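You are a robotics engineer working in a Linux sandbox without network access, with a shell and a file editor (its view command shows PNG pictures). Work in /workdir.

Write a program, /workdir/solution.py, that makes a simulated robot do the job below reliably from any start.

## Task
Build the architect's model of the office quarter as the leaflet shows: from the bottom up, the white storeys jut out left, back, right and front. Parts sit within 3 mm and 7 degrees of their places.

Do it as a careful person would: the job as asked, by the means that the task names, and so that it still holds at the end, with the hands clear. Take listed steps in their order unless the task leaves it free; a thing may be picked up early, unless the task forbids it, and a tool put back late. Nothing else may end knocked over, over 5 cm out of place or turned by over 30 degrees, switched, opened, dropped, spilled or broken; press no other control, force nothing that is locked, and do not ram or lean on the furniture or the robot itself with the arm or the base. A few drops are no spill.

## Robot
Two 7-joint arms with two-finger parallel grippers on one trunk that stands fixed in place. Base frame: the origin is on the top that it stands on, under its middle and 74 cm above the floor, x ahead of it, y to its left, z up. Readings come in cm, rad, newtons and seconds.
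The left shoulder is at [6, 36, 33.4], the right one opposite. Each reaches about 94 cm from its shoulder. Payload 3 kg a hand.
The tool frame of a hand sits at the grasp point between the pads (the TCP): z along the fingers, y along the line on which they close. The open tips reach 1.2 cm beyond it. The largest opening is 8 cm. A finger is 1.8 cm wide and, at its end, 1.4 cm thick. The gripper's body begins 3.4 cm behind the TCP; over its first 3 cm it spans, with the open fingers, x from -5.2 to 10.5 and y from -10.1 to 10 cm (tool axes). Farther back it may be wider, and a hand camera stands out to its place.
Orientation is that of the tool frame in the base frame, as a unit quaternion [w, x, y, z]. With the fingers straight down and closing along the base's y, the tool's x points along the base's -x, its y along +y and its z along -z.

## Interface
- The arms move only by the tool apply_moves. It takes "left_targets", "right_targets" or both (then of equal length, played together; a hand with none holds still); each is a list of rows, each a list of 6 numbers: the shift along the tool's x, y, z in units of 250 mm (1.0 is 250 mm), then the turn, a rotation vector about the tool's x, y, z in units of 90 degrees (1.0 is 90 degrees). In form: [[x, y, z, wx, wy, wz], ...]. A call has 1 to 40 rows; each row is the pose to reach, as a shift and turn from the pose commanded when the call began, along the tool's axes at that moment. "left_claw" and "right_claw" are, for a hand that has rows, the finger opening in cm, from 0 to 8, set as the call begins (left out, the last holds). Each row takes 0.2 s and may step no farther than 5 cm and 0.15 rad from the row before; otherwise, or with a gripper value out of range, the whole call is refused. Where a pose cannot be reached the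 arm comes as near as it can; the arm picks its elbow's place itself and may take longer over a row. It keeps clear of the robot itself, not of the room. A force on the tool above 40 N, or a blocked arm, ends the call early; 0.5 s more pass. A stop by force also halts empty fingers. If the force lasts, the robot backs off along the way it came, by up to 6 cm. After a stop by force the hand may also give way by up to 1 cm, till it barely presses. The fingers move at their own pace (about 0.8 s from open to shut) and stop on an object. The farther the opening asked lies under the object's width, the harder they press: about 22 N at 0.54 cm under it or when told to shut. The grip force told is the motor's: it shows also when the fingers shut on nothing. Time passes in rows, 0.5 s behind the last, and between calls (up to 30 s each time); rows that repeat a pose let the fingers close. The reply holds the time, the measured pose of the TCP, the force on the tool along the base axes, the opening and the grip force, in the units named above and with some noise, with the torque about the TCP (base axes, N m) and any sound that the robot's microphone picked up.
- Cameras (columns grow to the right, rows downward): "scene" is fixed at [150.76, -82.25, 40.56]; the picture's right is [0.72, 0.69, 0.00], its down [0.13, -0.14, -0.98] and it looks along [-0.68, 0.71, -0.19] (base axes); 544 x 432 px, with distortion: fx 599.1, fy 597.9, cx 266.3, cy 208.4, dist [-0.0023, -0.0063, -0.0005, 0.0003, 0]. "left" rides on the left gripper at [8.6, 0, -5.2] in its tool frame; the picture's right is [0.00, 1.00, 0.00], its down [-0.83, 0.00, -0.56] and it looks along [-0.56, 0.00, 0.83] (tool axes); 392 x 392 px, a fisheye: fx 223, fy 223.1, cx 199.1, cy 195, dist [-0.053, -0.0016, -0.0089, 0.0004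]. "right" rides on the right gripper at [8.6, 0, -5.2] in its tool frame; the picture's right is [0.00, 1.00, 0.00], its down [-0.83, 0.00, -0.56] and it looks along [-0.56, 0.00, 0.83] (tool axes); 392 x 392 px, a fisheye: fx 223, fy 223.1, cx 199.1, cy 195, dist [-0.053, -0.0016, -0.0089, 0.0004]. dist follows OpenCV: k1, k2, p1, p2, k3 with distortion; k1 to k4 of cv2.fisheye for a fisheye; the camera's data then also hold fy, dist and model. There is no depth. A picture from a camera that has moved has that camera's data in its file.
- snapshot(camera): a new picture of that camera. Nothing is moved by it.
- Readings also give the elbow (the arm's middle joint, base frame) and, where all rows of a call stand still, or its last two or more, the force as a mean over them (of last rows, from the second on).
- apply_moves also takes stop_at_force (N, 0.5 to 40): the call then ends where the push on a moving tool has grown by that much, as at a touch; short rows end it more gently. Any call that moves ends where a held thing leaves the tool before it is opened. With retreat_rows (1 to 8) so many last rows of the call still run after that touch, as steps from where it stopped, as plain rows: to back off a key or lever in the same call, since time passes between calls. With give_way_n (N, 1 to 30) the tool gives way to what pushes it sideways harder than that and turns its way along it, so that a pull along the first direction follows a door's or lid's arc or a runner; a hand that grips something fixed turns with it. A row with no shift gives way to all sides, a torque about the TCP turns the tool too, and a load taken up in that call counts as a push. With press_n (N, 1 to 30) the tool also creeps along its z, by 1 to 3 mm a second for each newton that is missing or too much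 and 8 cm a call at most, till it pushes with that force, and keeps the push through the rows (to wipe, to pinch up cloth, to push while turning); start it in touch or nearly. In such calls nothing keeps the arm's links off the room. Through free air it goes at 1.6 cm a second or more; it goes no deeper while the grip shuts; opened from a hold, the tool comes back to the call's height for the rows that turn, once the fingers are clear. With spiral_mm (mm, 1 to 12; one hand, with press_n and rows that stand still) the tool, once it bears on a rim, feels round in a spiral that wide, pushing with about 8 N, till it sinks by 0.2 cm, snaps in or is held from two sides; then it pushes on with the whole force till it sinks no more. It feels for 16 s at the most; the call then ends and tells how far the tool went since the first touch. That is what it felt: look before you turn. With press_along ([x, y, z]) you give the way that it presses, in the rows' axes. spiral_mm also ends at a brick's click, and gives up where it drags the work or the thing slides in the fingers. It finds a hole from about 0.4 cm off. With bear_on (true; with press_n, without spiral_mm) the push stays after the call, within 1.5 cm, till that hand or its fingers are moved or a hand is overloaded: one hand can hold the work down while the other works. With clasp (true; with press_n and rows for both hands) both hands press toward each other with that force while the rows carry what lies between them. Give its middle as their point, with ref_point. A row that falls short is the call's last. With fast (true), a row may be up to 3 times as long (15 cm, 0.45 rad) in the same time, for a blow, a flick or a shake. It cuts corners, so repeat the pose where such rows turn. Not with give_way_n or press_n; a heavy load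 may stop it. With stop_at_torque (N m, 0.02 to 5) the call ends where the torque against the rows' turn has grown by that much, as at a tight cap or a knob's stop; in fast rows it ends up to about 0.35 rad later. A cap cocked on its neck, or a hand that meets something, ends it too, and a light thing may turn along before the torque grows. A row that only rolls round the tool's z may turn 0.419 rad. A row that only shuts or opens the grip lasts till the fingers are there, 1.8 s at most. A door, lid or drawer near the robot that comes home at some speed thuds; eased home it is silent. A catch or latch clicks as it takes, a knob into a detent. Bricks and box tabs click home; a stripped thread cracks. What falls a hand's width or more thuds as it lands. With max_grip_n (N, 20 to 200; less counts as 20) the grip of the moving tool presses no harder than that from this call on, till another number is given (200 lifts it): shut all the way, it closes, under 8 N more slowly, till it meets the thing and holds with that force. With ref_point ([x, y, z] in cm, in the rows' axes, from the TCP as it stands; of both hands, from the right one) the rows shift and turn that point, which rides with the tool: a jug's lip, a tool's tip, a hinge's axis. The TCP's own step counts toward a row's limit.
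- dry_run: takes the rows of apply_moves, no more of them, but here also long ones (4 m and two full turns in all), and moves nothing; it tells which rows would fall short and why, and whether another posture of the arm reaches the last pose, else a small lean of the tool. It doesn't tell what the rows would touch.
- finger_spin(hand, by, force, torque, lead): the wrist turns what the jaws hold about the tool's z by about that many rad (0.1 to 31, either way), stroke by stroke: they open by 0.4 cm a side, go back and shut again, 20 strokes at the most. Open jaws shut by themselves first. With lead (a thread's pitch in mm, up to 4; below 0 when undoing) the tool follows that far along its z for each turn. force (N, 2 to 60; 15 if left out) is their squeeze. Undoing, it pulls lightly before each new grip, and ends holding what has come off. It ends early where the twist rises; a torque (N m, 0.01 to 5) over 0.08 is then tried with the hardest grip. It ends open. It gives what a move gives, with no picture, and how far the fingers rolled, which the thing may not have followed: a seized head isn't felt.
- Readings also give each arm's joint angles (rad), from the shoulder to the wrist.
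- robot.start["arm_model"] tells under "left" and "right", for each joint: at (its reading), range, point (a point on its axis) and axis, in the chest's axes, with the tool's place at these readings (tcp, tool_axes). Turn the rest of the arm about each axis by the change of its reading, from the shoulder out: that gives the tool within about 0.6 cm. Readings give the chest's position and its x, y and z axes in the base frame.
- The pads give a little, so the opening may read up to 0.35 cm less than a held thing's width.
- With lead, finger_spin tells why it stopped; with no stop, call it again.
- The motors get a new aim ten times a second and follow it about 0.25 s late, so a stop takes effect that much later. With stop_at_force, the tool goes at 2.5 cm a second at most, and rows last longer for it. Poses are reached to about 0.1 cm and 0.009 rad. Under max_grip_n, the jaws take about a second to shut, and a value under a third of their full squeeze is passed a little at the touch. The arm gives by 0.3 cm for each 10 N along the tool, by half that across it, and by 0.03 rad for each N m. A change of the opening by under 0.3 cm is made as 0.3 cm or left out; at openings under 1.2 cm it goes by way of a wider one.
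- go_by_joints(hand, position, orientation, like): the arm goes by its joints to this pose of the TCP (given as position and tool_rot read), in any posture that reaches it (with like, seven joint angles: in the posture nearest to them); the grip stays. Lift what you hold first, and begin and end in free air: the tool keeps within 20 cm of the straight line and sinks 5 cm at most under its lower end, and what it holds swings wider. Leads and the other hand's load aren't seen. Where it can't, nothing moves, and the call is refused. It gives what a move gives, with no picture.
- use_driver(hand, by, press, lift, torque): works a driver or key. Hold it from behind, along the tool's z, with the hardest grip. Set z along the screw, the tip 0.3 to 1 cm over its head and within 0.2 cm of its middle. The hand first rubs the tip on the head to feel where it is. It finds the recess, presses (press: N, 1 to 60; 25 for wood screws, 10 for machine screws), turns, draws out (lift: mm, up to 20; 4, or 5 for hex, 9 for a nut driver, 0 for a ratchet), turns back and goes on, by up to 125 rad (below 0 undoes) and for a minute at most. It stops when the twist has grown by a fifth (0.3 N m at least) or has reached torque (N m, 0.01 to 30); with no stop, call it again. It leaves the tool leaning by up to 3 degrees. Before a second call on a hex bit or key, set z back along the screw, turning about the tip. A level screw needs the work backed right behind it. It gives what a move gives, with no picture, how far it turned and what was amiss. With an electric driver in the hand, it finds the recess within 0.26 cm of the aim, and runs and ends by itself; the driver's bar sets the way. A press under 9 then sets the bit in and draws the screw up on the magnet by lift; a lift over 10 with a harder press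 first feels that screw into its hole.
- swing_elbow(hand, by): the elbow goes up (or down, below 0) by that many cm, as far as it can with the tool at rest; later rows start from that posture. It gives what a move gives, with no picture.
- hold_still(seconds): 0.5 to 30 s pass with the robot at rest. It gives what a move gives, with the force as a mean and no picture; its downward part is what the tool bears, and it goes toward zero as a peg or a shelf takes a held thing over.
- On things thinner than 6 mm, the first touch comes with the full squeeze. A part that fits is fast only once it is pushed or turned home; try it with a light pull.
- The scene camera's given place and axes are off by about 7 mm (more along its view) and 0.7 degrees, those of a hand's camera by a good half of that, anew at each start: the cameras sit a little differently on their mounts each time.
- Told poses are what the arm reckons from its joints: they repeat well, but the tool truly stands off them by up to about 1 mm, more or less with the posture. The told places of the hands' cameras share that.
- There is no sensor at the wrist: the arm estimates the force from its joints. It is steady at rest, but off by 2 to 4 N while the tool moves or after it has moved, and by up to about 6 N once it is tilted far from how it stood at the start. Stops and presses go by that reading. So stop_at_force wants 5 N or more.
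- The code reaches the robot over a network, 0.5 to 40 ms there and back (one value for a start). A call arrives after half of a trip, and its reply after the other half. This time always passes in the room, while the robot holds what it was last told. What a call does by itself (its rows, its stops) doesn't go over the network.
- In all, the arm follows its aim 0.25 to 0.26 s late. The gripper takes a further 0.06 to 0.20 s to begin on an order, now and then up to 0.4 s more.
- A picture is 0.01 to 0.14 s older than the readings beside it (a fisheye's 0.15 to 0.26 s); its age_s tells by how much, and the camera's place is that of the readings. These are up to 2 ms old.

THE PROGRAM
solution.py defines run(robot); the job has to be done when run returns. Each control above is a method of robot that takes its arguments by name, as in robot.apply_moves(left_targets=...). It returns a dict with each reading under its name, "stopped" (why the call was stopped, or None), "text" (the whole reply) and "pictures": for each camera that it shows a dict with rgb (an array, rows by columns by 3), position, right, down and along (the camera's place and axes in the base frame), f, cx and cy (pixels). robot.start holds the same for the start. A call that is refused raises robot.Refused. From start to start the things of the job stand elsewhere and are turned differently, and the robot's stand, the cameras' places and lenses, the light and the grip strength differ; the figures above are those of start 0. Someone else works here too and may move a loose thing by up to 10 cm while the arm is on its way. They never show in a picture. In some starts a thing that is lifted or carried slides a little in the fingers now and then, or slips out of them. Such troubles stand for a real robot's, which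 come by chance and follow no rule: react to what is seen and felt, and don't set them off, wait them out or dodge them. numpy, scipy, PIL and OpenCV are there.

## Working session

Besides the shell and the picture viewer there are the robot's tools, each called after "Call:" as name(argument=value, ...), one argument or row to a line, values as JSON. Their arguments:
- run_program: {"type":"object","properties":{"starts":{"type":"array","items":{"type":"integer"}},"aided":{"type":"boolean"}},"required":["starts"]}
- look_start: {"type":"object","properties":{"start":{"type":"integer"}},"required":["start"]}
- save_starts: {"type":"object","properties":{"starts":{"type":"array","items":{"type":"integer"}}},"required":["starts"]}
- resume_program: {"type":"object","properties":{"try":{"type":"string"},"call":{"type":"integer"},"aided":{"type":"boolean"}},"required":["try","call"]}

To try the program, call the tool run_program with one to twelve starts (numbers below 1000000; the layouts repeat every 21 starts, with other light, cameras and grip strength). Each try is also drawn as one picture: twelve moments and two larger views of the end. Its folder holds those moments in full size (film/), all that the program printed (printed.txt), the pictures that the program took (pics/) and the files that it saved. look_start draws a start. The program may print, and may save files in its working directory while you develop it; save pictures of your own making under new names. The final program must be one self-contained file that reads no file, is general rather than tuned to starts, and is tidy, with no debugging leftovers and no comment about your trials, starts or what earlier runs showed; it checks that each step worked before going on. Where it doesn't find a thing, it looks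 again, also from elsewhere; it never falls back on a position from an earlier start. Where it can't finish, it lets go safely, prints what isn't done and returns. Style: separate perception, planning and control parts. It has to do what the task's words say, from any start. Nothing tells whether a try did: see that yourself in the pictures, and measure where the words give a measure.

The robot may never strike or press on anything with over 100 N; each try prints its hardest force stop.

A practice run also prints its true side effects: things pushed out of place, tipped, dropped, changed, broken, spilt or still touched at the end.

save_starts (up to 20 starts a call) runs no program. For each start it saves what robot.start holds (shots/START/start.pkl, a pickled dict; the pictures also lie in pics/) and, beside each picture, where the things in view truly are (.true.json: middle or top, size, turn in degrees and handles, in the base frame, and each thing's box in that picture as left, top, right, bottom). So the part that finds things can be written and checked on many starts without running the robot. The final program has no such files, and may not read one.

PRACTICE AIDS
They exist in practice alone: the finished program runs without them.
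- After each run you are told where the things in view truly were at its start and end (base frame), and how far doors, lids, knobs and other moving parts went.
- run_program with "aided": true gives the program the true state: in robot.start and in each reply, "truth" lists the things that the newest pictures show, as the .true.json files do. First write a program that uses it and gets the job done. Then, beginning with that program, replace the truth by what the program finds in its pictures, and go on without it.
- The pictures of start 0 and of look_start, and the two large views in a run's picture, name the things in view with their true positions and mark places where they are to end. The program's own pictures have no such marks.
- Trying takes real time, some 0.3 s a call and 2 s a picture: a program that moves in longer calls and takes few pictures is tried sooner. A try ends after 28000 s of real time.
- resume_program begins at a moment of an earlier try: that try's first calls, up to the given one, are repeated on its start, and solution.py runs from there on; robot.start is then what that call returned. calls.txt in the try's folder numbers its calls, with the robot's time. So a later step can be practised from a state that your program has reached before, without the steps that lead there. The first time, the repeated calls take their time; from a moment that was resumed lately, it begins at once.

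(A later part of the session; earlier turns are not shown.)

View /tmp/a.png

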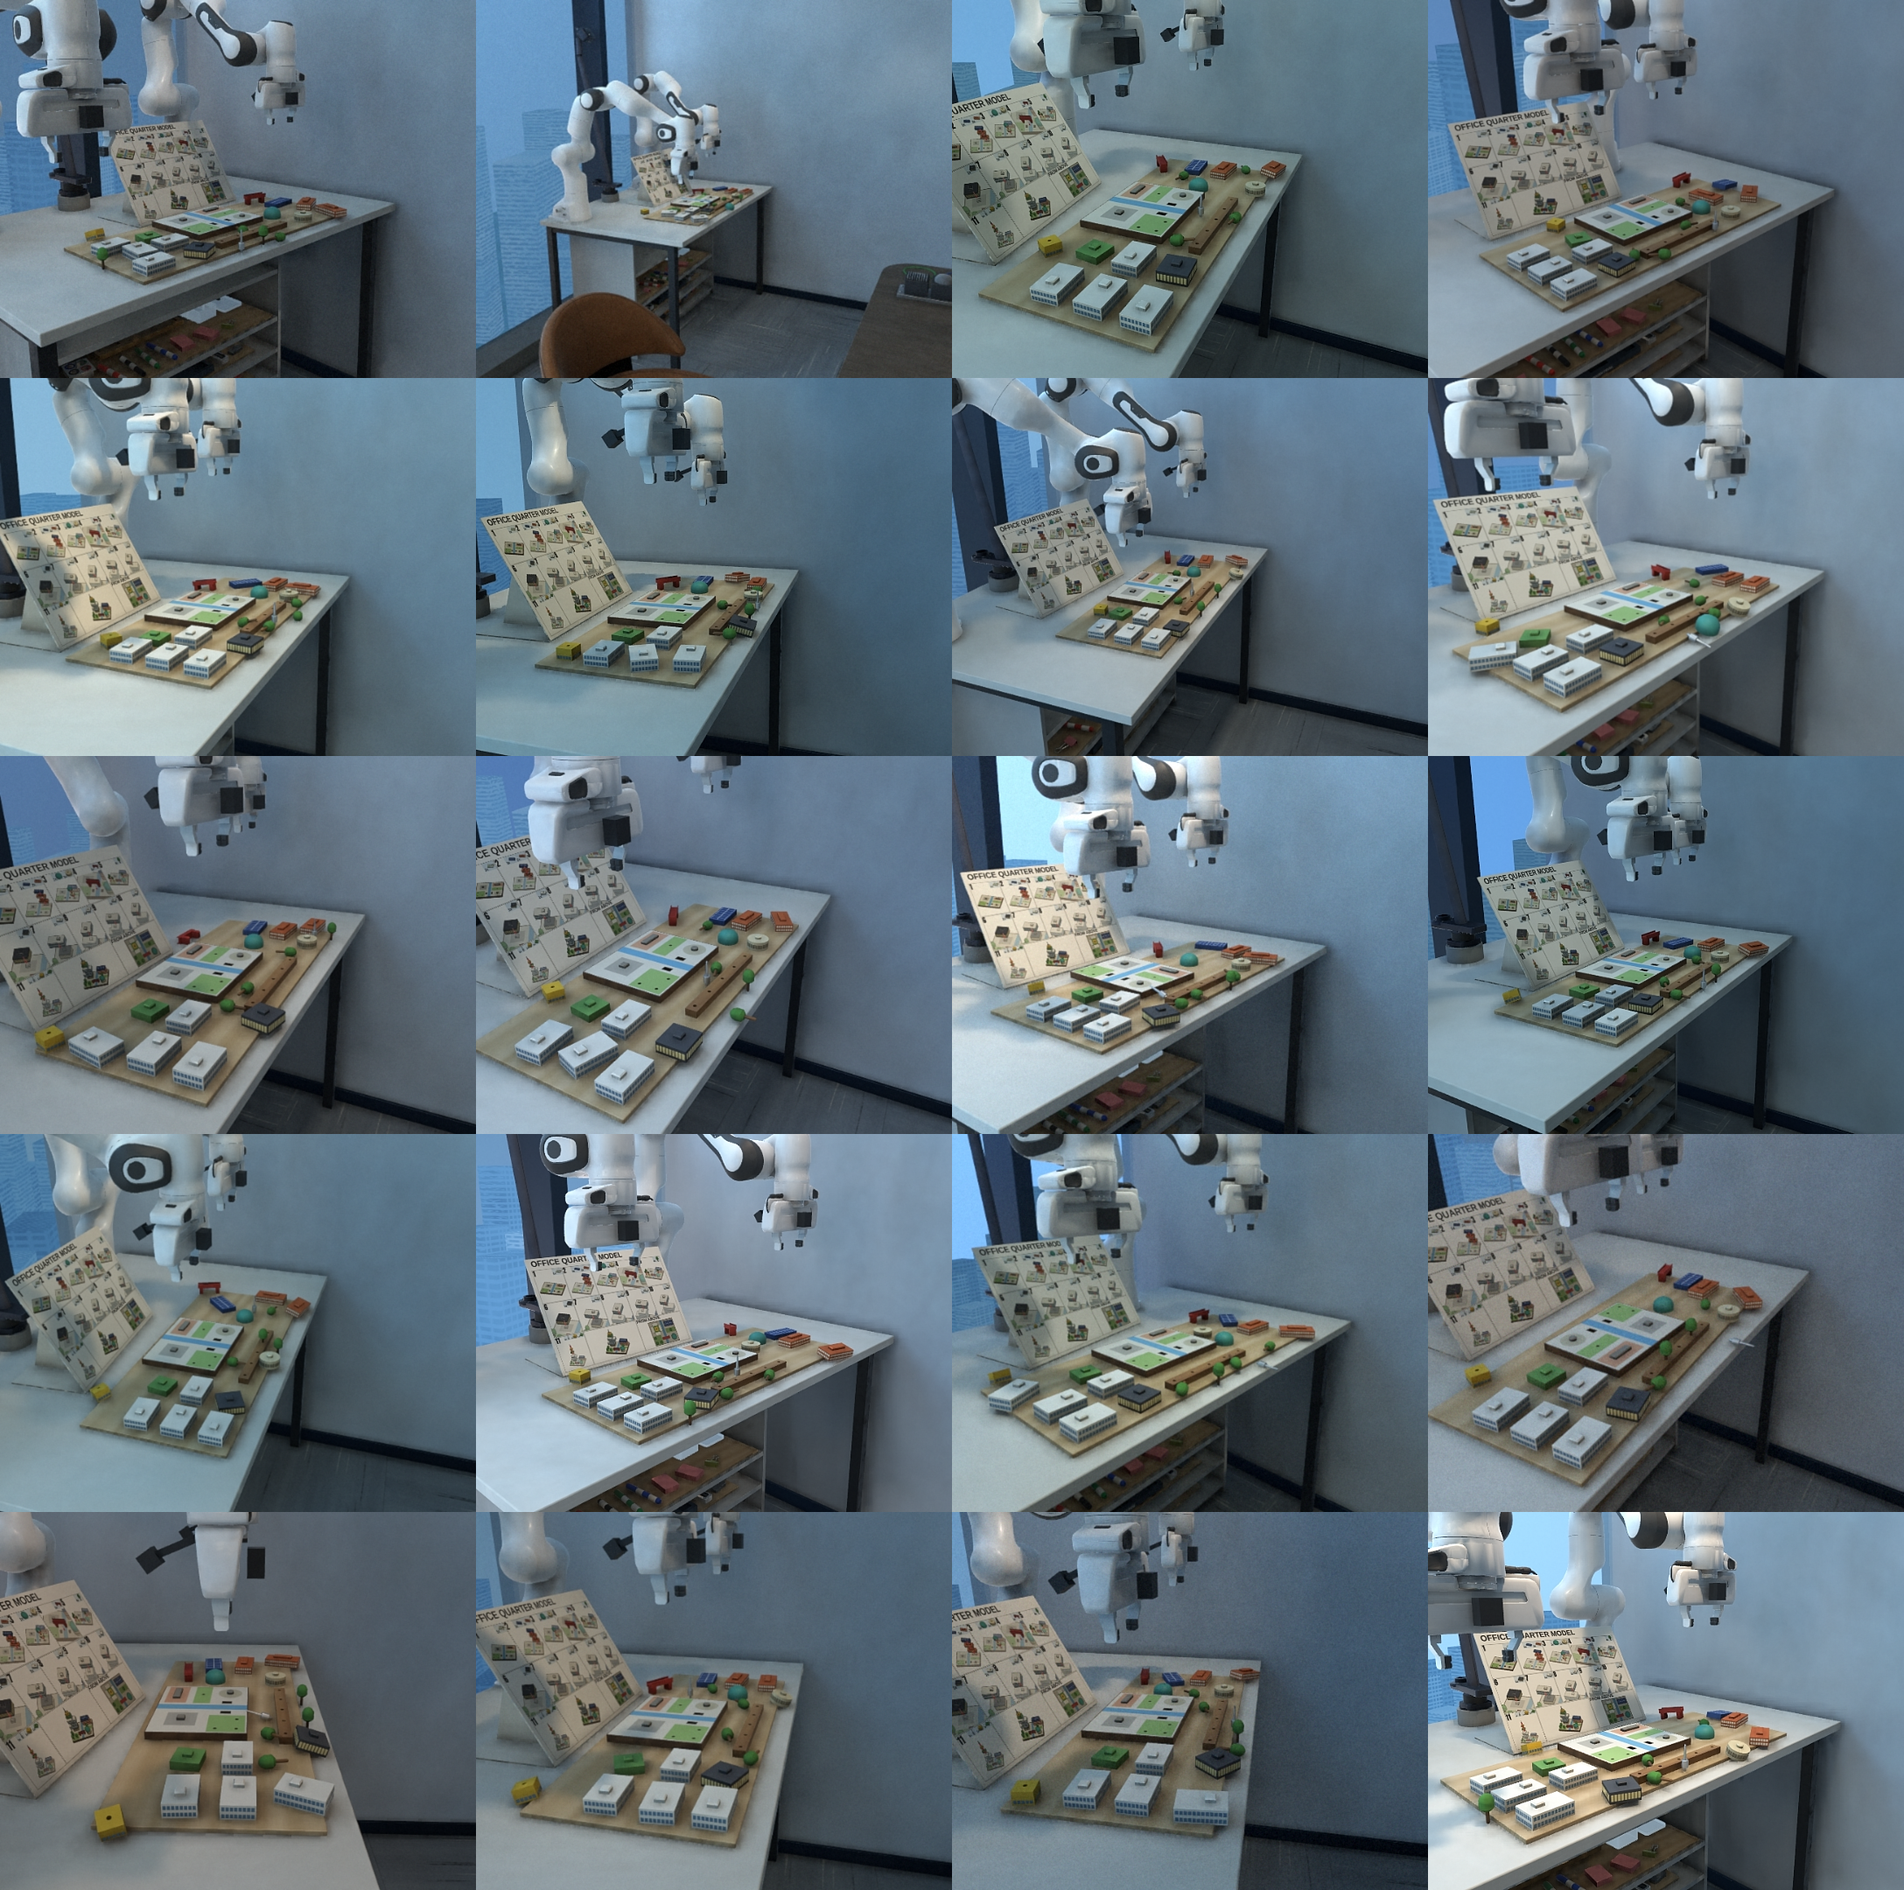

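```bash
mkdir -p /workdir/dev; cd /workdir; cat > dev/base.py <<'EOF'
import numpy as np, pickle, time
from scipy.spatial.transform import Rotation as Rot
def qR(q): return Rot.from_quat([q[1],q[2],q[3],q[0]]).as_matrix()
def Rq(R):
    q=Rot.from_matrix(R).as_quat(); return [q[3],q[0],q[1],q[2]]
DOWN=np.diag([-1.,1,-1])
def Rz(a): return Rot.from_euler('z',a,degrees=True).as_matrix()
def Ry(a): return Rot.from_euler('y',a,degrees=True).as_matrix()
def Rx(a): return Rot.from_euler('x',a,degrees=True).as_matrix()
class Bot:
    def __init__(s,robot):
        s.r=robot; s.last=robot.start; s.n=0
    def pose(s,h): return np.array(s.last[h+'_position'],float), qR(s.last[h+'_tool_rot'])
    def move(s,h,p,R=None,step=4.5,**kw):
        while True:
            p0,R0=s.pose(h)
            if R is None: R=R0
            d=R0.T@(np.array(p,float)-p0); w=Rot.from_matrix(R0.T@R).as_rotvec()
            n=int(max(1,np.ceil(np.linalg.norm(d)/step),np.ceil(np.linalg.norm(w)/0.14)))
            rows=[list(map(float,np.r_[d/25*(i+1)/n,w/(np.pi/2)*(i+1)/n])) for i in range(n)]
            s.last=s.r.apply_moves(**{h+'_targets':rows[:40]},**kw)
            if n<=40 or s.last['stopped']: return s.last
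    def snap(s,c,name=None):
        r=s.r.snapshot(camera=c)
        pic=r['pictures'][c]
        d=dict(pic=pic,truth=r.get('truth'),state={k:v for k,v in s.last.items() if k not in('pictures','truth','arm_model')})
        pickle.dump(d,open(f'{name or "s%03d"%s.n}.pkl','wb')); s.n+=1
        return r
EOF
cat dev/base.py > solution.py; cat >> solution.py <<'EOF'
def run(robot):
    b=Bot(robot)
    print(robot.start['truth'])
    print([m for m in dir(robot) if not m.startswith('_')])
    r=b.move('right',[60,-30,32]); print(r['text']); print(r.keys(), r['pictures'].keys())
    r=b.move('left',[52,30,30],Rz(-90)@DOWN); print(r['text'])
    r=b.move('left',[45,14,25],Rz(-179)@DOWN); print(r['text'])
    r=b.snap('left'); print(r['text'], r.keys()); print(r.get('truth'))
    r=b.snap('scene'); print(r.get('truth'))
EOF
```

```text
(no output)
```

Call:
run_program(
  starts=[0],
  aided=true,
)

```text
start 0: the program ran to its end; ended at 7 s after 5 calls; force stops 0; side effects: none; picture: runs/003_start0/film.png
truly, at the start (base frame, cm): site plinth middle [49.0, 12.8, 2.2], turned 90.0 degrees; lobby block middle [65.9, -5.8, 2.4], turned 25.0 degrees; jutting storey middle [65.5, -18.4, 2.5], turned 90.0 degrees; jutting storey middle [57.3, -16.1, 2.5], turned -7.0 degrees; jutting storey middle [57.0, -7.1, 2.5], turned 90.0 degrees; jutting storey middle [49.2, -18.4, 2.5], turned 93.0 degrees; roof garden middle [48.7, -7.2, 2.1], turned 82.0 degrees; tower top middle [36.8, -15.0, 1.9], turned -68.0 degrees; spire middle [69.9, 3.8, 2.8], turned -36.0 degrees; wing floor middle [67.2, 45.2, 2.3], turned -16.0 degrees; wing floor middle [57.0, 47.2, 2.3], turned 115.0 degrees; solar roof middle [49.0, 43.3, 1.7], turned 95.0 degrees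; round hall middle [65.8, 33.5, 2.4], turned 160.0 degrees; dome middle [57.1, 30.5, 2.4], turned 161.0 degrees; footbridge middle [42.2, 39.7, 2.6], turned 76.0 degrees; model tree middle [55.5, -24.6, 2.5], turned -163.0 degrees
truly, at the end (base frame, cm): site plinth middle [49.0, 12.8, 2.2], turned 90.0 degrees; lobby block middle [65.9, -5.8, 2.4], turned 25.0 degrees; jutting storey middle [65.5, -18.4, 2.5], turned 90.0 degrees; jutting storey middle [57.3, -16.1, 2.5], turned -7.0 degrees; jutting storey middle [57.0, -7.1, 2.5], turned 90.0 degrees; jutting storey middle [49.2, -18.4, 2.5], turned 93.0 degrees; roof garden middle [48.7, -7.2, 2.1], turned 82.0 degrees; tower top middle [36.8, -15.0, 1.9], turned -68.0 degrees; spire middle [69.9, 3.8, 2.8], turned -36.0 degrees; wing floor middle [67.2, 45.2, 2.3], turned -16.0 degrees; wing floor middle [57.0, 47.2, 2.3], turned 115.0 degrees; solar roof middle [49.0, 43.3, 1.7], turned 95.0 degrees; round hall middle [65.8, 33.5, 2.4], turned 160.0 degrees; dome middle [57.1, 30.5, 2.4], turned 161.0 degrees; footbridge middle [42.2, 39.7, 2.6], turned 76.0 degrees; model tree middle [55.5, -24.6, 2.5], turned -163.0 degrees
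: 160.0, 'tilt': 0, 'foot_top_z': [0.9, 3.8]}, {'name': 'dome', 'centre': [57.1, 30.5, 2.4], 'size': [5.0, 5.0, 3.0], 'yaw': 161.0, 'tilt': 0, 'foot_top_z': [0.9, 3.9]}, {'name': 'footbridge', 'centre': [42.2, 39.7, 2.6], 'size': [7.2, 2.0, 3.3], 'yaw': 76.0, 'tilt': 0, 'foot_top_z': [0.9, 4.2]}, {'name': 'model tree', 'centre': [55.5, -24.6, 2.5], 'size': [2.3, 2.3, 5.0], 'yaw': -163.0, 'tilt': 0, 'foot_top_z': [0.0, 5.0]}]
[{'name': 'site plinth', 'centre': [49.0, 12.8, 2.2], 'size': [24.0, 19.0, 2.5], 'yaw': 90.0, 'tilt': 0, 'foot_top_z': [0.9, 3.4]}, {'name': 'lobby block', 'centre': [65.9, -5.8, 2.4], 'size': [5.6, 5.6, 2.9], 'yaw': 25.0, 'tilt': 0, 'foot_top_z': [0.9, 3.8]}, {'name': 'jutting storey', 'centre': [65.5, -18.4, 2.5], 'size': [7.6, 5.0, 3.1], 'yaw': 90.0, 'tilt': 0, 'foot_top_z': [0.9, 4.0]}, {'name': 'jutting storey', 'centre': [57.3, -16.1, 2.5], 'size': [7.6, 5.0, 3.1], 'yaw': -7.0, 'tilt': 0, 'foot_top_z': [0.9, 4.0]}, {'name': 'jutting storey', 'centre': [57.0, -7.1, 2.5], 'size': [7.6, 5.0, 3.1], 'yaw': 90.0, 'tilt': 0, 'foot_top_z': [0.9, 4.0]}, {'name': 'jutting storey', 'centre': [49.2, -18.4, 2.5], 'size': [7.6, 5.0, 3.1], 'yaw': 93.0, 'tilt': 0, 'foot_top_z': [0.9, 4.0]}, {'name': 'roof garden', 'centre': [48.7, -7.2, 2.1], 'size': [5.0, 5.0, 2.3], 'yaw': 82.0, 'tilt': 0, 'foot_top_z': [0.9, 3.2]}, {'name': 'tower top', 'centre': [36.8, -15.0, 1.9], 'size': [3.4, 3.4, 2.4], 'yaw': -68.0, 'tilt': 21, 'foot_top_z': [0.0, 3.8]}, {'name': 'spire', 'centre': [69.9, 3.8, 2.8], 'size': [1.4, 1.4, 5.6], 'yaw': -36.0, 'tilt': 0, 'foot_top_z': [0.0, 5.6]}, {'name': 'wing floor', 'centre': [67.2, 45.2, 2.3], 'size': [9.0, 4.4, 2.7], 'yaw': -16.0, 'tilt': 0, 'foot_top_z': [0.9, 3.6]}, {'name': 'wing floor', 'centre': [57.0, 47.2, 2.3], 'size': [9.0, 4.4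, 2.7], 'yaw': 115.0, 'tilt': 0, 'foot_top_z': [0.9, 3.6]}, {'name': 'solar roof', 'centre': [49.0, 43.3, 1.7], 'size': [9.0, 4.4, 1.5], 'yaw': 95.0, 'tilt': 0, 'foot_top_z': [0.9, 2.4]}, {'name': 'round hall', 'centre': [65.8, 33.5, 2.4], 'size': [5.0, 5.0, 2.9], 'yaw': 160.0, 'tilt': 0, 'foot_top_z': [0.9, 3.8]}, {'name': 'dome', 'centre': [57.1, 30.5, 2.4], 'size': [5.0, 5.0, 3.0], 'yaw': 161.0, 'tilt': 0, 'foot_top_z': [0.9, 3.9]}, {'name': 'footbridge', 'centre': [42.2, 39.7, 2.6], 'size': [7.2, 2.0, 3.3], 'yaw': 76.0, 'tilt': 0, 'foot_top_z': [0.9, 4.2]}, {'name': 'model tree', 'centre': [55.5, -24.6, 2.5], 'size': [2.3, 2.3, 5.0], 'yaw': -163.0, 'tilt': 0, 'foot_top_z': [0.0, 5.0]}]
```

Call:
save_starts(
  starts=[20,21,22],
)

```text
shots/20: start.pkl, pics/000_scene.true.json, pics/000_right.true.json, pics/000_left.true.json
shots/21: start.pkl, pics/000_scene.true.json, pics/000_right.true.json, pics/000_left.true.json
shots/22: start.pkl, pics/000_scene.true.json, pics/000_right.true.json, pics/000_left.true.json
```

```bash
cd /workdir; ls -R runs/003_start0; cut -c1-400 runs/003_start0/printed.txt; cat runs/003_start0/calls.txt | cut -c1-300; ls
```

```text
runs/003_start0:
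calls.txt
film
film.png
pics
printed.txt
s000.pkl
s001.pkl
solution.py

runs/003_start0/film:
00_0s.png
01_0s.png
02_7s.png
03_7s.png
04_7s.png
05_7s.png
06_7s.png
07_7s.png
08_7s.png
09_7s.png
10_7s.png
11_7s.png

runs/003_start0/pics:
000_left.json
000_left.png
000_right.json
000_right.png
000_scene.json
000_scene.png
005_left.json
005_left.png
006_scene.json
006_scene.png
[{'name': 'site plinth', 'centre': [49.0, 12.8, 2.2], 'size': [24.0, 19.0, 2.5], 'yaw': 90.0, 'tilt': 0, 'foot_top_z': [0.9, 3.4]}, {'name': 'lobby block', 'centre': [65.9, -5.8, 2.4], 'size': [5.6, 5.6, 2.9], 'yaw': 25.0, 'tilt': 0, 'foot_top_z': [0.9, 3.8]}, {'name': 'jutting storey', 'centre': [65.5, -18.4, 2.5], 'size': [7.6, 5.0, 3.1], 'yaw': 90.0, 'tilt': 0, 'foot_top_z': [0.9, 4.0]}, {'name
['Refused', 'start']
time_s: 1.2
left_position: [50.94, 41.8, 28.13]
left_tool_rot: [0.0, 0.0, 1.0, 0.0]
left_ft_force: [-0.1, -0.3, 0.7]
left_moment: [0.05, 0.02, 0.08]
left_opening: 8.0
left_grasp_force: 0.1
left_joint angles: [-0.14, -0.218, 0.01, 2.454, 0.003, 0.906, -0.131]
left_elbow: [7.21, 36.1, 65.99]
right_position: [60.0, -29.97, 31.97]
right_tool_rot: [0.002, 0.0, 1.0, -0.001]
right_ft_force: [1.6, -0.2, 0.2]
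right_moment: [0.1, 0.16, -0.02]
right_opening: 8.0
right_grasp_force: 0.1
right_joint angles: [0.061, -0.002, 0.051, 2.105, -0.003, 1.035, 0.113]
right_elbow: [14.09, -35.1, 65.0]
right joints allow a turn about the tool's z of: [1.92, -3.665]
chest position: [-0.02, 0.01, 33.4]
chest axes: [[1.0, -0.0001, 0.0], [0.0001, 1.0, 0.0], [0.0, 0.0, 1.0]]
dict_keys(['stopped', 'text', 'time_s', 'left_position', 'left_tool_rot', 'left_ft_force', 'left_moment', 'left_opening', 'left_grasp_force', 'left_joint angles', 'left_elbow', 'right_position', 'right_tool_rot', 'right_ft_force', 'right_moment', 'right_opening', 'right_grasp_force', 'right_joint angles', 'right_elbow', "right joints allow a turn about the tool's z of", 'chest position', 'chest ax
time_s: 4.1
left_position: [52.05, 29.96, 30.0]
left_tool_rot: [-0.001, 0.708, 0.706, 0.001]
left_ft_force: [-1.5, 1.0, 0.6]
left_moment: [-0.1, -0.05, 0.05]
left_opening: 8.0
left_grasp_force: 0.1
left_joint angles: [0.131, -0.211, 0.0, 2.395, -0.002, 0.958, -1.443]
left_elbow: [7.48, 35.8, 65.98]
right_position: [60.01, -29.97, 31.97]
right_tool_rot: [0.0, 0.0, 1.0, -0.001]
right_ft_force: [1.8, 0.0, -0.1]
right_moment: [0.07, 0.21, -0.06]
right_opening: 8.0
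right_grasp_force: 0.1
right_joint angles: [0.061, 0.0, 0.051, 2.101, -0.002, 1.04, 0.112]
right_elbow: [14.2, -35.1, 65.0]
left joints allow a turn about the tool's z of: [2.269, -3.665]
chest position: [-0.02, 0.01, 33.4]
chest axes: [[1.0, 0.0, 0.0], [0.0, 1.0, 0.0], [0.0, 0.0, 1.0]]
time_s: 7.0
left_position: [45.02, 13.98, 25.02]
left_tool_rot: [-0.001, 1.0, 0.009, -0.001]
left_ft_force: [-0.2, 0.6, -1.6]
left_moment: [-0.11, 0.01, 0.14]
left_opening: 8.0
left_grasp_force: 0.1
left_joint angles: [0.454, -0.183, 0.059, 2.506, 0.014, 0.819, -2.621]
left_elbow: [7.92, 34.5, 66.0]
right_position: [60.01, -29.97, 31.98]
right_tool_rot: [0.0, 0.0, 1.0, -0.001]
right_ft_force: [1.9, -0.2, 0.0]
right_moment: [0.09, 0.22, -0.05]
right_opening: 8.0
right_grasp_force: 0.0
right_joint angles: [0.061, 0.0, 0.051, 2.101, -0.002, 1.04, 0.112]
right_elbow: [14.2, -35.1, 65.0]
left joints allow a turn about the tool's z of: [1.047, -5.411]
chest position: [-0.02, 0.01, 33.4]
chest axes: [[1.0, 0.0, 0.0], [0.0, 1.0, 0.0], [0.0, 0.0, 1.0]]
taken dict_keys(['stopped', 'text', 'taken', 'truth', 'pictures'])
[{'name': 'site plinth', 'centre': [49.0, 12.8, 2.2], 'size': [24.0, 19.0, 2.5], 'yaw': 90.0, 'tilt': 0, 'foot_top_z': [0.9, 3.4]}, {'name': 'lobby block', 'centre': [65.9, -5.8, 2.4], 'size': [5.6, 5.6, 2.9], 'yaw': 25.0, 'tilt': 0, 'foot_top_z': [0.9, 3.8]}, {'name': 'jutting storey', 'centre': [65.5, -18.4, 2.5], 'size': [7.6, 5.0, 3.1], 'yaw': 90.0, 'tilt': 0, 'foot_top_z': [0.9, 4.0]}, {'name
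[{'name': 'site plinth', 'centre': [49.0, 12.8, 2.2], 'size': [24.0, 19.0, 2.5], 'yaw': 90.0, 'tilt': 0, 'foot_top_z': [0.9, 3.4]}, {'name': 'lobby block', 'centre': [65.9, -5.8, 2.4], 'size': [5.6, 5.6, 2.9], 'yaw': 25.0, 'tilt': 0, 'foot_top_z': [0.9, 3.8]}, {'name': 'jutting storey', 'centre': [65.5, -18.4, 2.5], 'size': [7.6, 5.0, 3.1], 'yaw': 90.0, 'tilt': 0, 'foot_top_z': [0.9, 4.0]}, {'name
1 1.2 s apply_moves
2 4.1 s apply_moves
3 7.0 s apply_moves
4 7.0 s snapshot
5 7.0 s snapshot
dev
layouts.txt
pics
runs
shots
solution.py
start0
```

View /workdir/runs/003_start0/film.png

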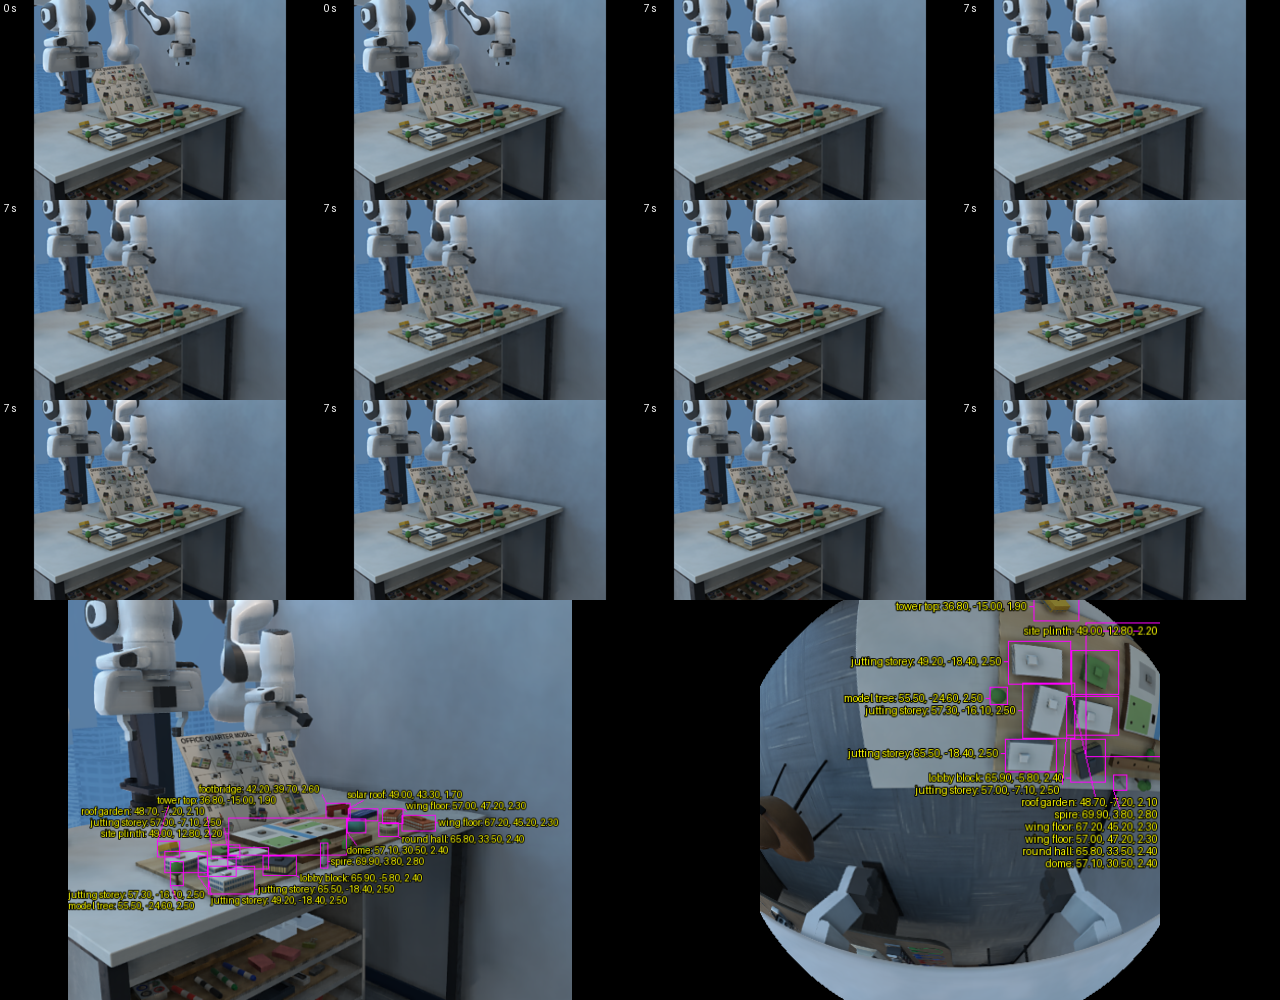

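```bash
cd /workdir; cat > dev/vis.py <<'EOF'
import numpy as np, pickle, cv2, glob, json
from PIL import Image
def load(p): return pickle.load(open(p,'rb'))
def project(pic,P):
    P=np.asarray(P,float); d=P-pic['position']
    x=d@pic['right']; y=d@pic['down']; z=d@pic['along']; k=pic['dist']
    if pic['model']=='fisheye':
        r=np.hypot(x,y)+1e-12; t=np.arctan2(r,z); t2=t*t
        td=t*(1+t2*(k[0]+t2*(k[1]+t2*(k[2]+t2*k[3]))))
        u,v=td*x/r,td*y/r
    else:
        a,b=x/z,y/z; r2=a*a+b*b; s=1+r2*(k[0]+r2*(k[1]+r2*k[4]))
        u=a*s+2*k[2]*a*b+k[3]*(r2+2*a*a); v=b*s+k[2]*(r2+2*b*b)+2*k[3]*a*b
    return np.stack([pic['cx']+pic['f']*u,pic['cy']+pic['fy']*v],-1)
def ray(pic,uv):
    uv=np.asarray(uv,float); a=(uv[...,0]-pic['cx'])/pic['f']; b=(uv[...,1]-pic['cy'])/pic['fy']; k=pic['dist']
    if pic['model']=='fisheye':
        td=np.hypot(a,b)+1e-12; t=td.copy()
        for _ in range(10):
            t2=t*t; t=td/(1+t2*(k[0]+t2*(k[1]+t2*(k[2]+t2*k[3]))))
        x,y,z=np.sin(t)*a/td,np.sin(t)*b/td,np.cos(t)
    else:
        x,y,z=a,b,np.ones_like(a)
    d=x[...,None]*pic['right']+y[...,None]*pic['down']+z[...,None]*pic['along']
    return d/np.linalg.norm(d,axis=-1,keepdims=True)
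def onz(pic,uv,z):
    d=ray(pic,uv); return pic['position']+d*((z-pic['position'][2])/d[...,2])[...,None]
def tri(obs):
    A=np.zeros((3,3));b=np.zeros(3)
    for pic,uv in obs:
        d=ray(pic,np.array([uv]))[0]; M=np.eye(3)-np.outer(d,d); A+=M;b+=M@pic['position']
    return np.linalg.solve(A,b)
def plane(pic,o,ex,ey,w,h,res):
    u,v=np.meshgrid(np.arange(int(w/res))*res,np.arange(int(h/res))*res)
    P=np.array(o)+u[...,None]*np.array(ex)+v[...,None]*np.array(ey)
    uv=project(pic,P).astype(np.float32)
    return cv2.remap(pic['rgb'],uv[...,0],uv[...,1],cv2.INTER_CUBIC)
def up(im,k): return cv2.resize(im,None,fx=k,fy=k,interpolation=cv2.INTER_CUBIC)
def sheet(ims,n,path='/tmp/a.png',gain=1.0):
    h=max(i.shape[0] for i in ims); w=max(i.shape[1] for i in ims)
    W=np.zeros((h*((len(ims)+n-1)//n),w*n,3),np.uint8)
    for k,i in enumerate(ims): W[(k//n)*h:(k//n)*h+i.shape[0],(k%n)*w:(k%n)*w+i.shape[1]]=np.clip(i*float(gain),0,255)
    Image.fromarray(W).save(path)
EOF
python3 -c "
import sys; sys.path.insert(0,'dev')
from vis import *
p=load('runs/003_start0/s000.pkl')['pic']
sheet([up(p['rgb'],3)],1,gain=1.4)
"
```

```text
(no output)
```

View /tmp/a.png

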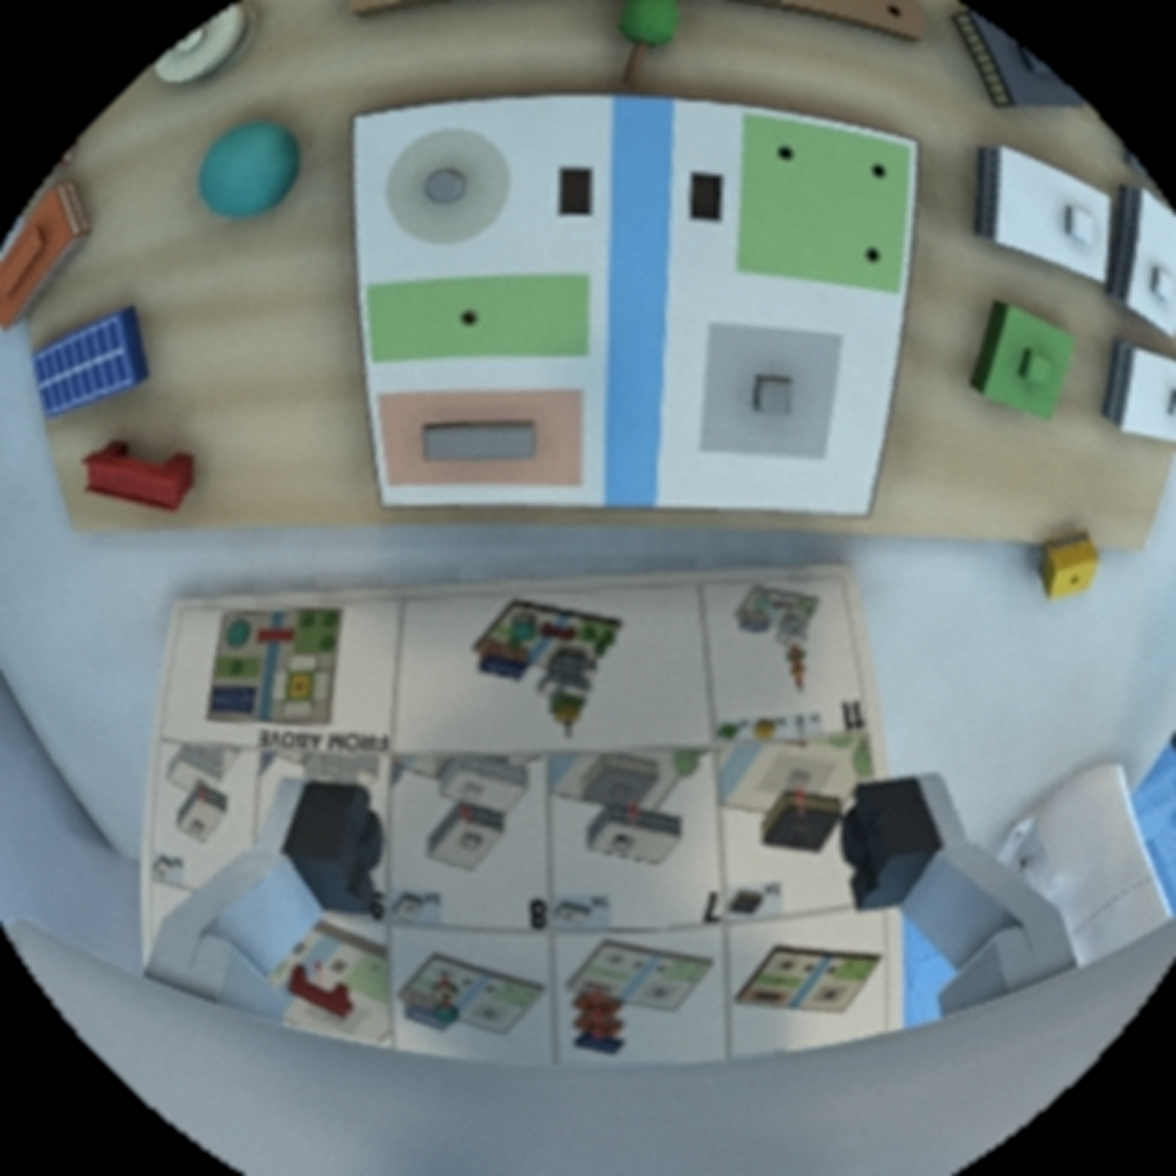

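```bash
cd /workdir; python3 -c "
import sys; sys.path.insert(0,'dev')
from vis import *
p=load('runs/003_start0/s000.pkl')['pic']
s=load('shots/0/start.pkl')['pictures']['scene']
print(onz(p,np.array([[175,600],[850,567]])/3,0.2))
print(onz(s,np.array([[760,435],[325,555]])/4+[80,120],0.2))
a,b=onz(p,np.array([[175,600],[850,567]])/3,0.2)
e=(b-a)/np.linalg.norm(b-a)
d=ray(s,np.array([[605,68]])/4+[80,120])[0]
t=((a-s['position'])@e)/(d@e); print(s['position']+t*d)
print(onz(p,np.array([[75,530],[1140,547]])/3,0.9))
"
```

```text
[[31.39968306 41.75595569  0.2       ]
 [34.63096429 -0.34628958  0.2       ]]
[[29.22026129 46.79709839  0.2       ]
 [32.72422658  3.71805804  0.2       ]]
[18.90194251 40.79677372 27.75714964]
[[ 37.38393672  48.8668628    0.9       ]
 [ 37.56249647 -24.15574073   0.9       ]]
```

```bash
cd /workdir; cat dev/base.py > solution.py; cat >> solution.py <<'EOF'
def run(robot):
    b=Bot(robot)
    b.move('right',[60,-30,32])
    b.move('left',[52,30,30],Rz(-90)@DOWN)
    b.move('left',[48,20,28],Rz(-176)@DOWN)
    R=Rz(4.4)@Ry(31)@Rz(180)@DOWN
    o=np.array([34.6,-0.3,0.2]); e=Rz(4.4)@[0,1,0]; u=Rz(4.4)@[-np.sin(.43),0,np.cos(.43)]; n=np.cross(e,u)
    for v,cols in ((22,[8,17,26,35]),(14,[35,26,17,8]),(6,[6,14,21,28,36])):
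        for c in cols:
            cam=o+e*c+u*v+n*13.5
            r=b.move('left',cam-R@[8.6,0,-5.2],R)
            print(r['stopped'],np.round(cam-R@[8.6,0,-5.2]-r['left_position'],1))
            b.snap('left')
EOF
```

```text
(no output)
```

Call:
run_program(
  starts=[0],
)

```text
start 0: the program ran to its end; ended at 21 s after 29 calls; force stops 0; side effects: none; picture: runs/005_start0/film.png
truly, at the start (base frame, cm): site plinth middle [49.0, 12.8, 2.2], turned 90.0 degrees; lobby block middle [65.9, -5.8, 2.4], turned 25.0 degrees; jutting storey middle [65.5, -18.4, 2.5], turned 90.0 degrees; jutting storey middle [57.3, -16.1, 2.5], turned -7.0 degrees; jutting storey middle [57.0, -7.1, 2.5], turned 90.0 degrees; jutting storey middle [49.2, -18.4, 2.5], turned 93.0 degrees; roof garden middle [48.7, -7.2, 2.1], turned 82.0 degrees; tower top middle [36.8, -15.0, 1.9], turned -68.0 degrees; spire middle [69.9, 3.8, 2.8], turned -36.0 degrees; wing floor middle [67.2, 45.2, 2.3], turned -16.0 degrees; wing floor middle [57.0, 47.2, 2.3], turned 115.0 degrees; solar roof middle [49.0, 43.3, 1.7], turned 95.0 degrees; round hall middle [65.8, 33.5, 2.4], turned 160.0 degrees; dome middle [57.1, 30.5, 2.4], turned 161.0 degrees; footbridge middle [42.2, 39.7, 2.6], turned 76.0 degrees; model tree middle [55.5, -24.6, 2.5], turned -163.0 degrees
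truly, at the end (base frame, cm): site plinth middle [49.0, 12.8, 2.2], turned 90.0 degrees; lobby block middle [65.9, -5.8, 2.4], turned 25.0 degrees; jutting storey middle [65.5, -18.4, 2.5], turned 90.0 degrees; jutting storey middle [57.3, -16.1, 2.5], turned -7.0 degrees; jutting storey middle [57.0, -7.1, 2.5], turned 90.0 degrees; jutting storey middle [49.2, -18.4, 2.5], turned 93.0 degrees; roof garden middle [48.7, -7.2, 2.1], turned 82.0 degrees; tower top middle [36.8, -15.0, 1.9], turned -68.0 degrees; spire middle [69.9, 3.8, 2.8], turned -36.0 degrees; wing floor middle [67.2, 45.2, 2.3], turned -16.0 degrees; wing floor middle [57.0, 47.2, 2.3], turned 115.0 degrees; solar roof middle [49.0, 43.3, 1.7], turned 95.0 degrees; round hall middle [65.8, 33.5, 2.4], turned 160.0 degrees; dome middle [57.1, 30.5, 2.4], turned 161.0 degrees; footbridge middle [42.2, 39.7, 2.6], turned 76.0 degrees; model tree middle [55.5, -24.6, 2.5], turned -163.0 degrees
None [-0.1  0.  -0.1]
None [-0.1  0.  -0. ]
None [-0. -0.  0.]
None [ 0.1  0.1 -0.1]
None [-0.  -0.1  0. ]
None [0.  0.1 0. ]
None [ 0.  -0.  -0.1]
None [-0.1 -0.  -0. ]
None [-0. -0.  0.]
None [-0. -0.  0.]
None [0. 0. 0.]
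None [ 0.  -0.1 -0. ]
None [-0.1  0.1 -0. ]
```

```bash
cd /workdir; python3 -c "
import sys; sys.path.insert(0,'dev')
from vis import *
from base import *
o=np.array([34.6,-0.3,0.2]); e=Rz(4.4)@[0,1,0]; u=Rz(4.4)@[-np.sin(.43),0,np.cos(.43)]; n=np.cross(e,u)
k=0;ims=[]
for v,cols in ((22,[8,17,26,35]),(14,[35,26,17,8]),(6,[6,14,21,28,36])):
    row=[]
    for c in cols:
        p=load('runs/005_start0/s%03d.pkl'%k)['pic'];k+=1
        row.append((c,plane(p,o+e*(c-8)+u*(v+6),e,-u,16,12.5,0.02)))
    ims.append([i for c,i in sorted(row,key=lambda t:t[0])])
sheet(ims[0],2,'/tmp/a.png',1.5);sheet(ims[1],2,'/tmp/b.png',1.5);sheet([ims[2][i] for i in (0,2,3,4)],2,'/tmp/c.png',1.5)
"
```

```text
(no output)
```

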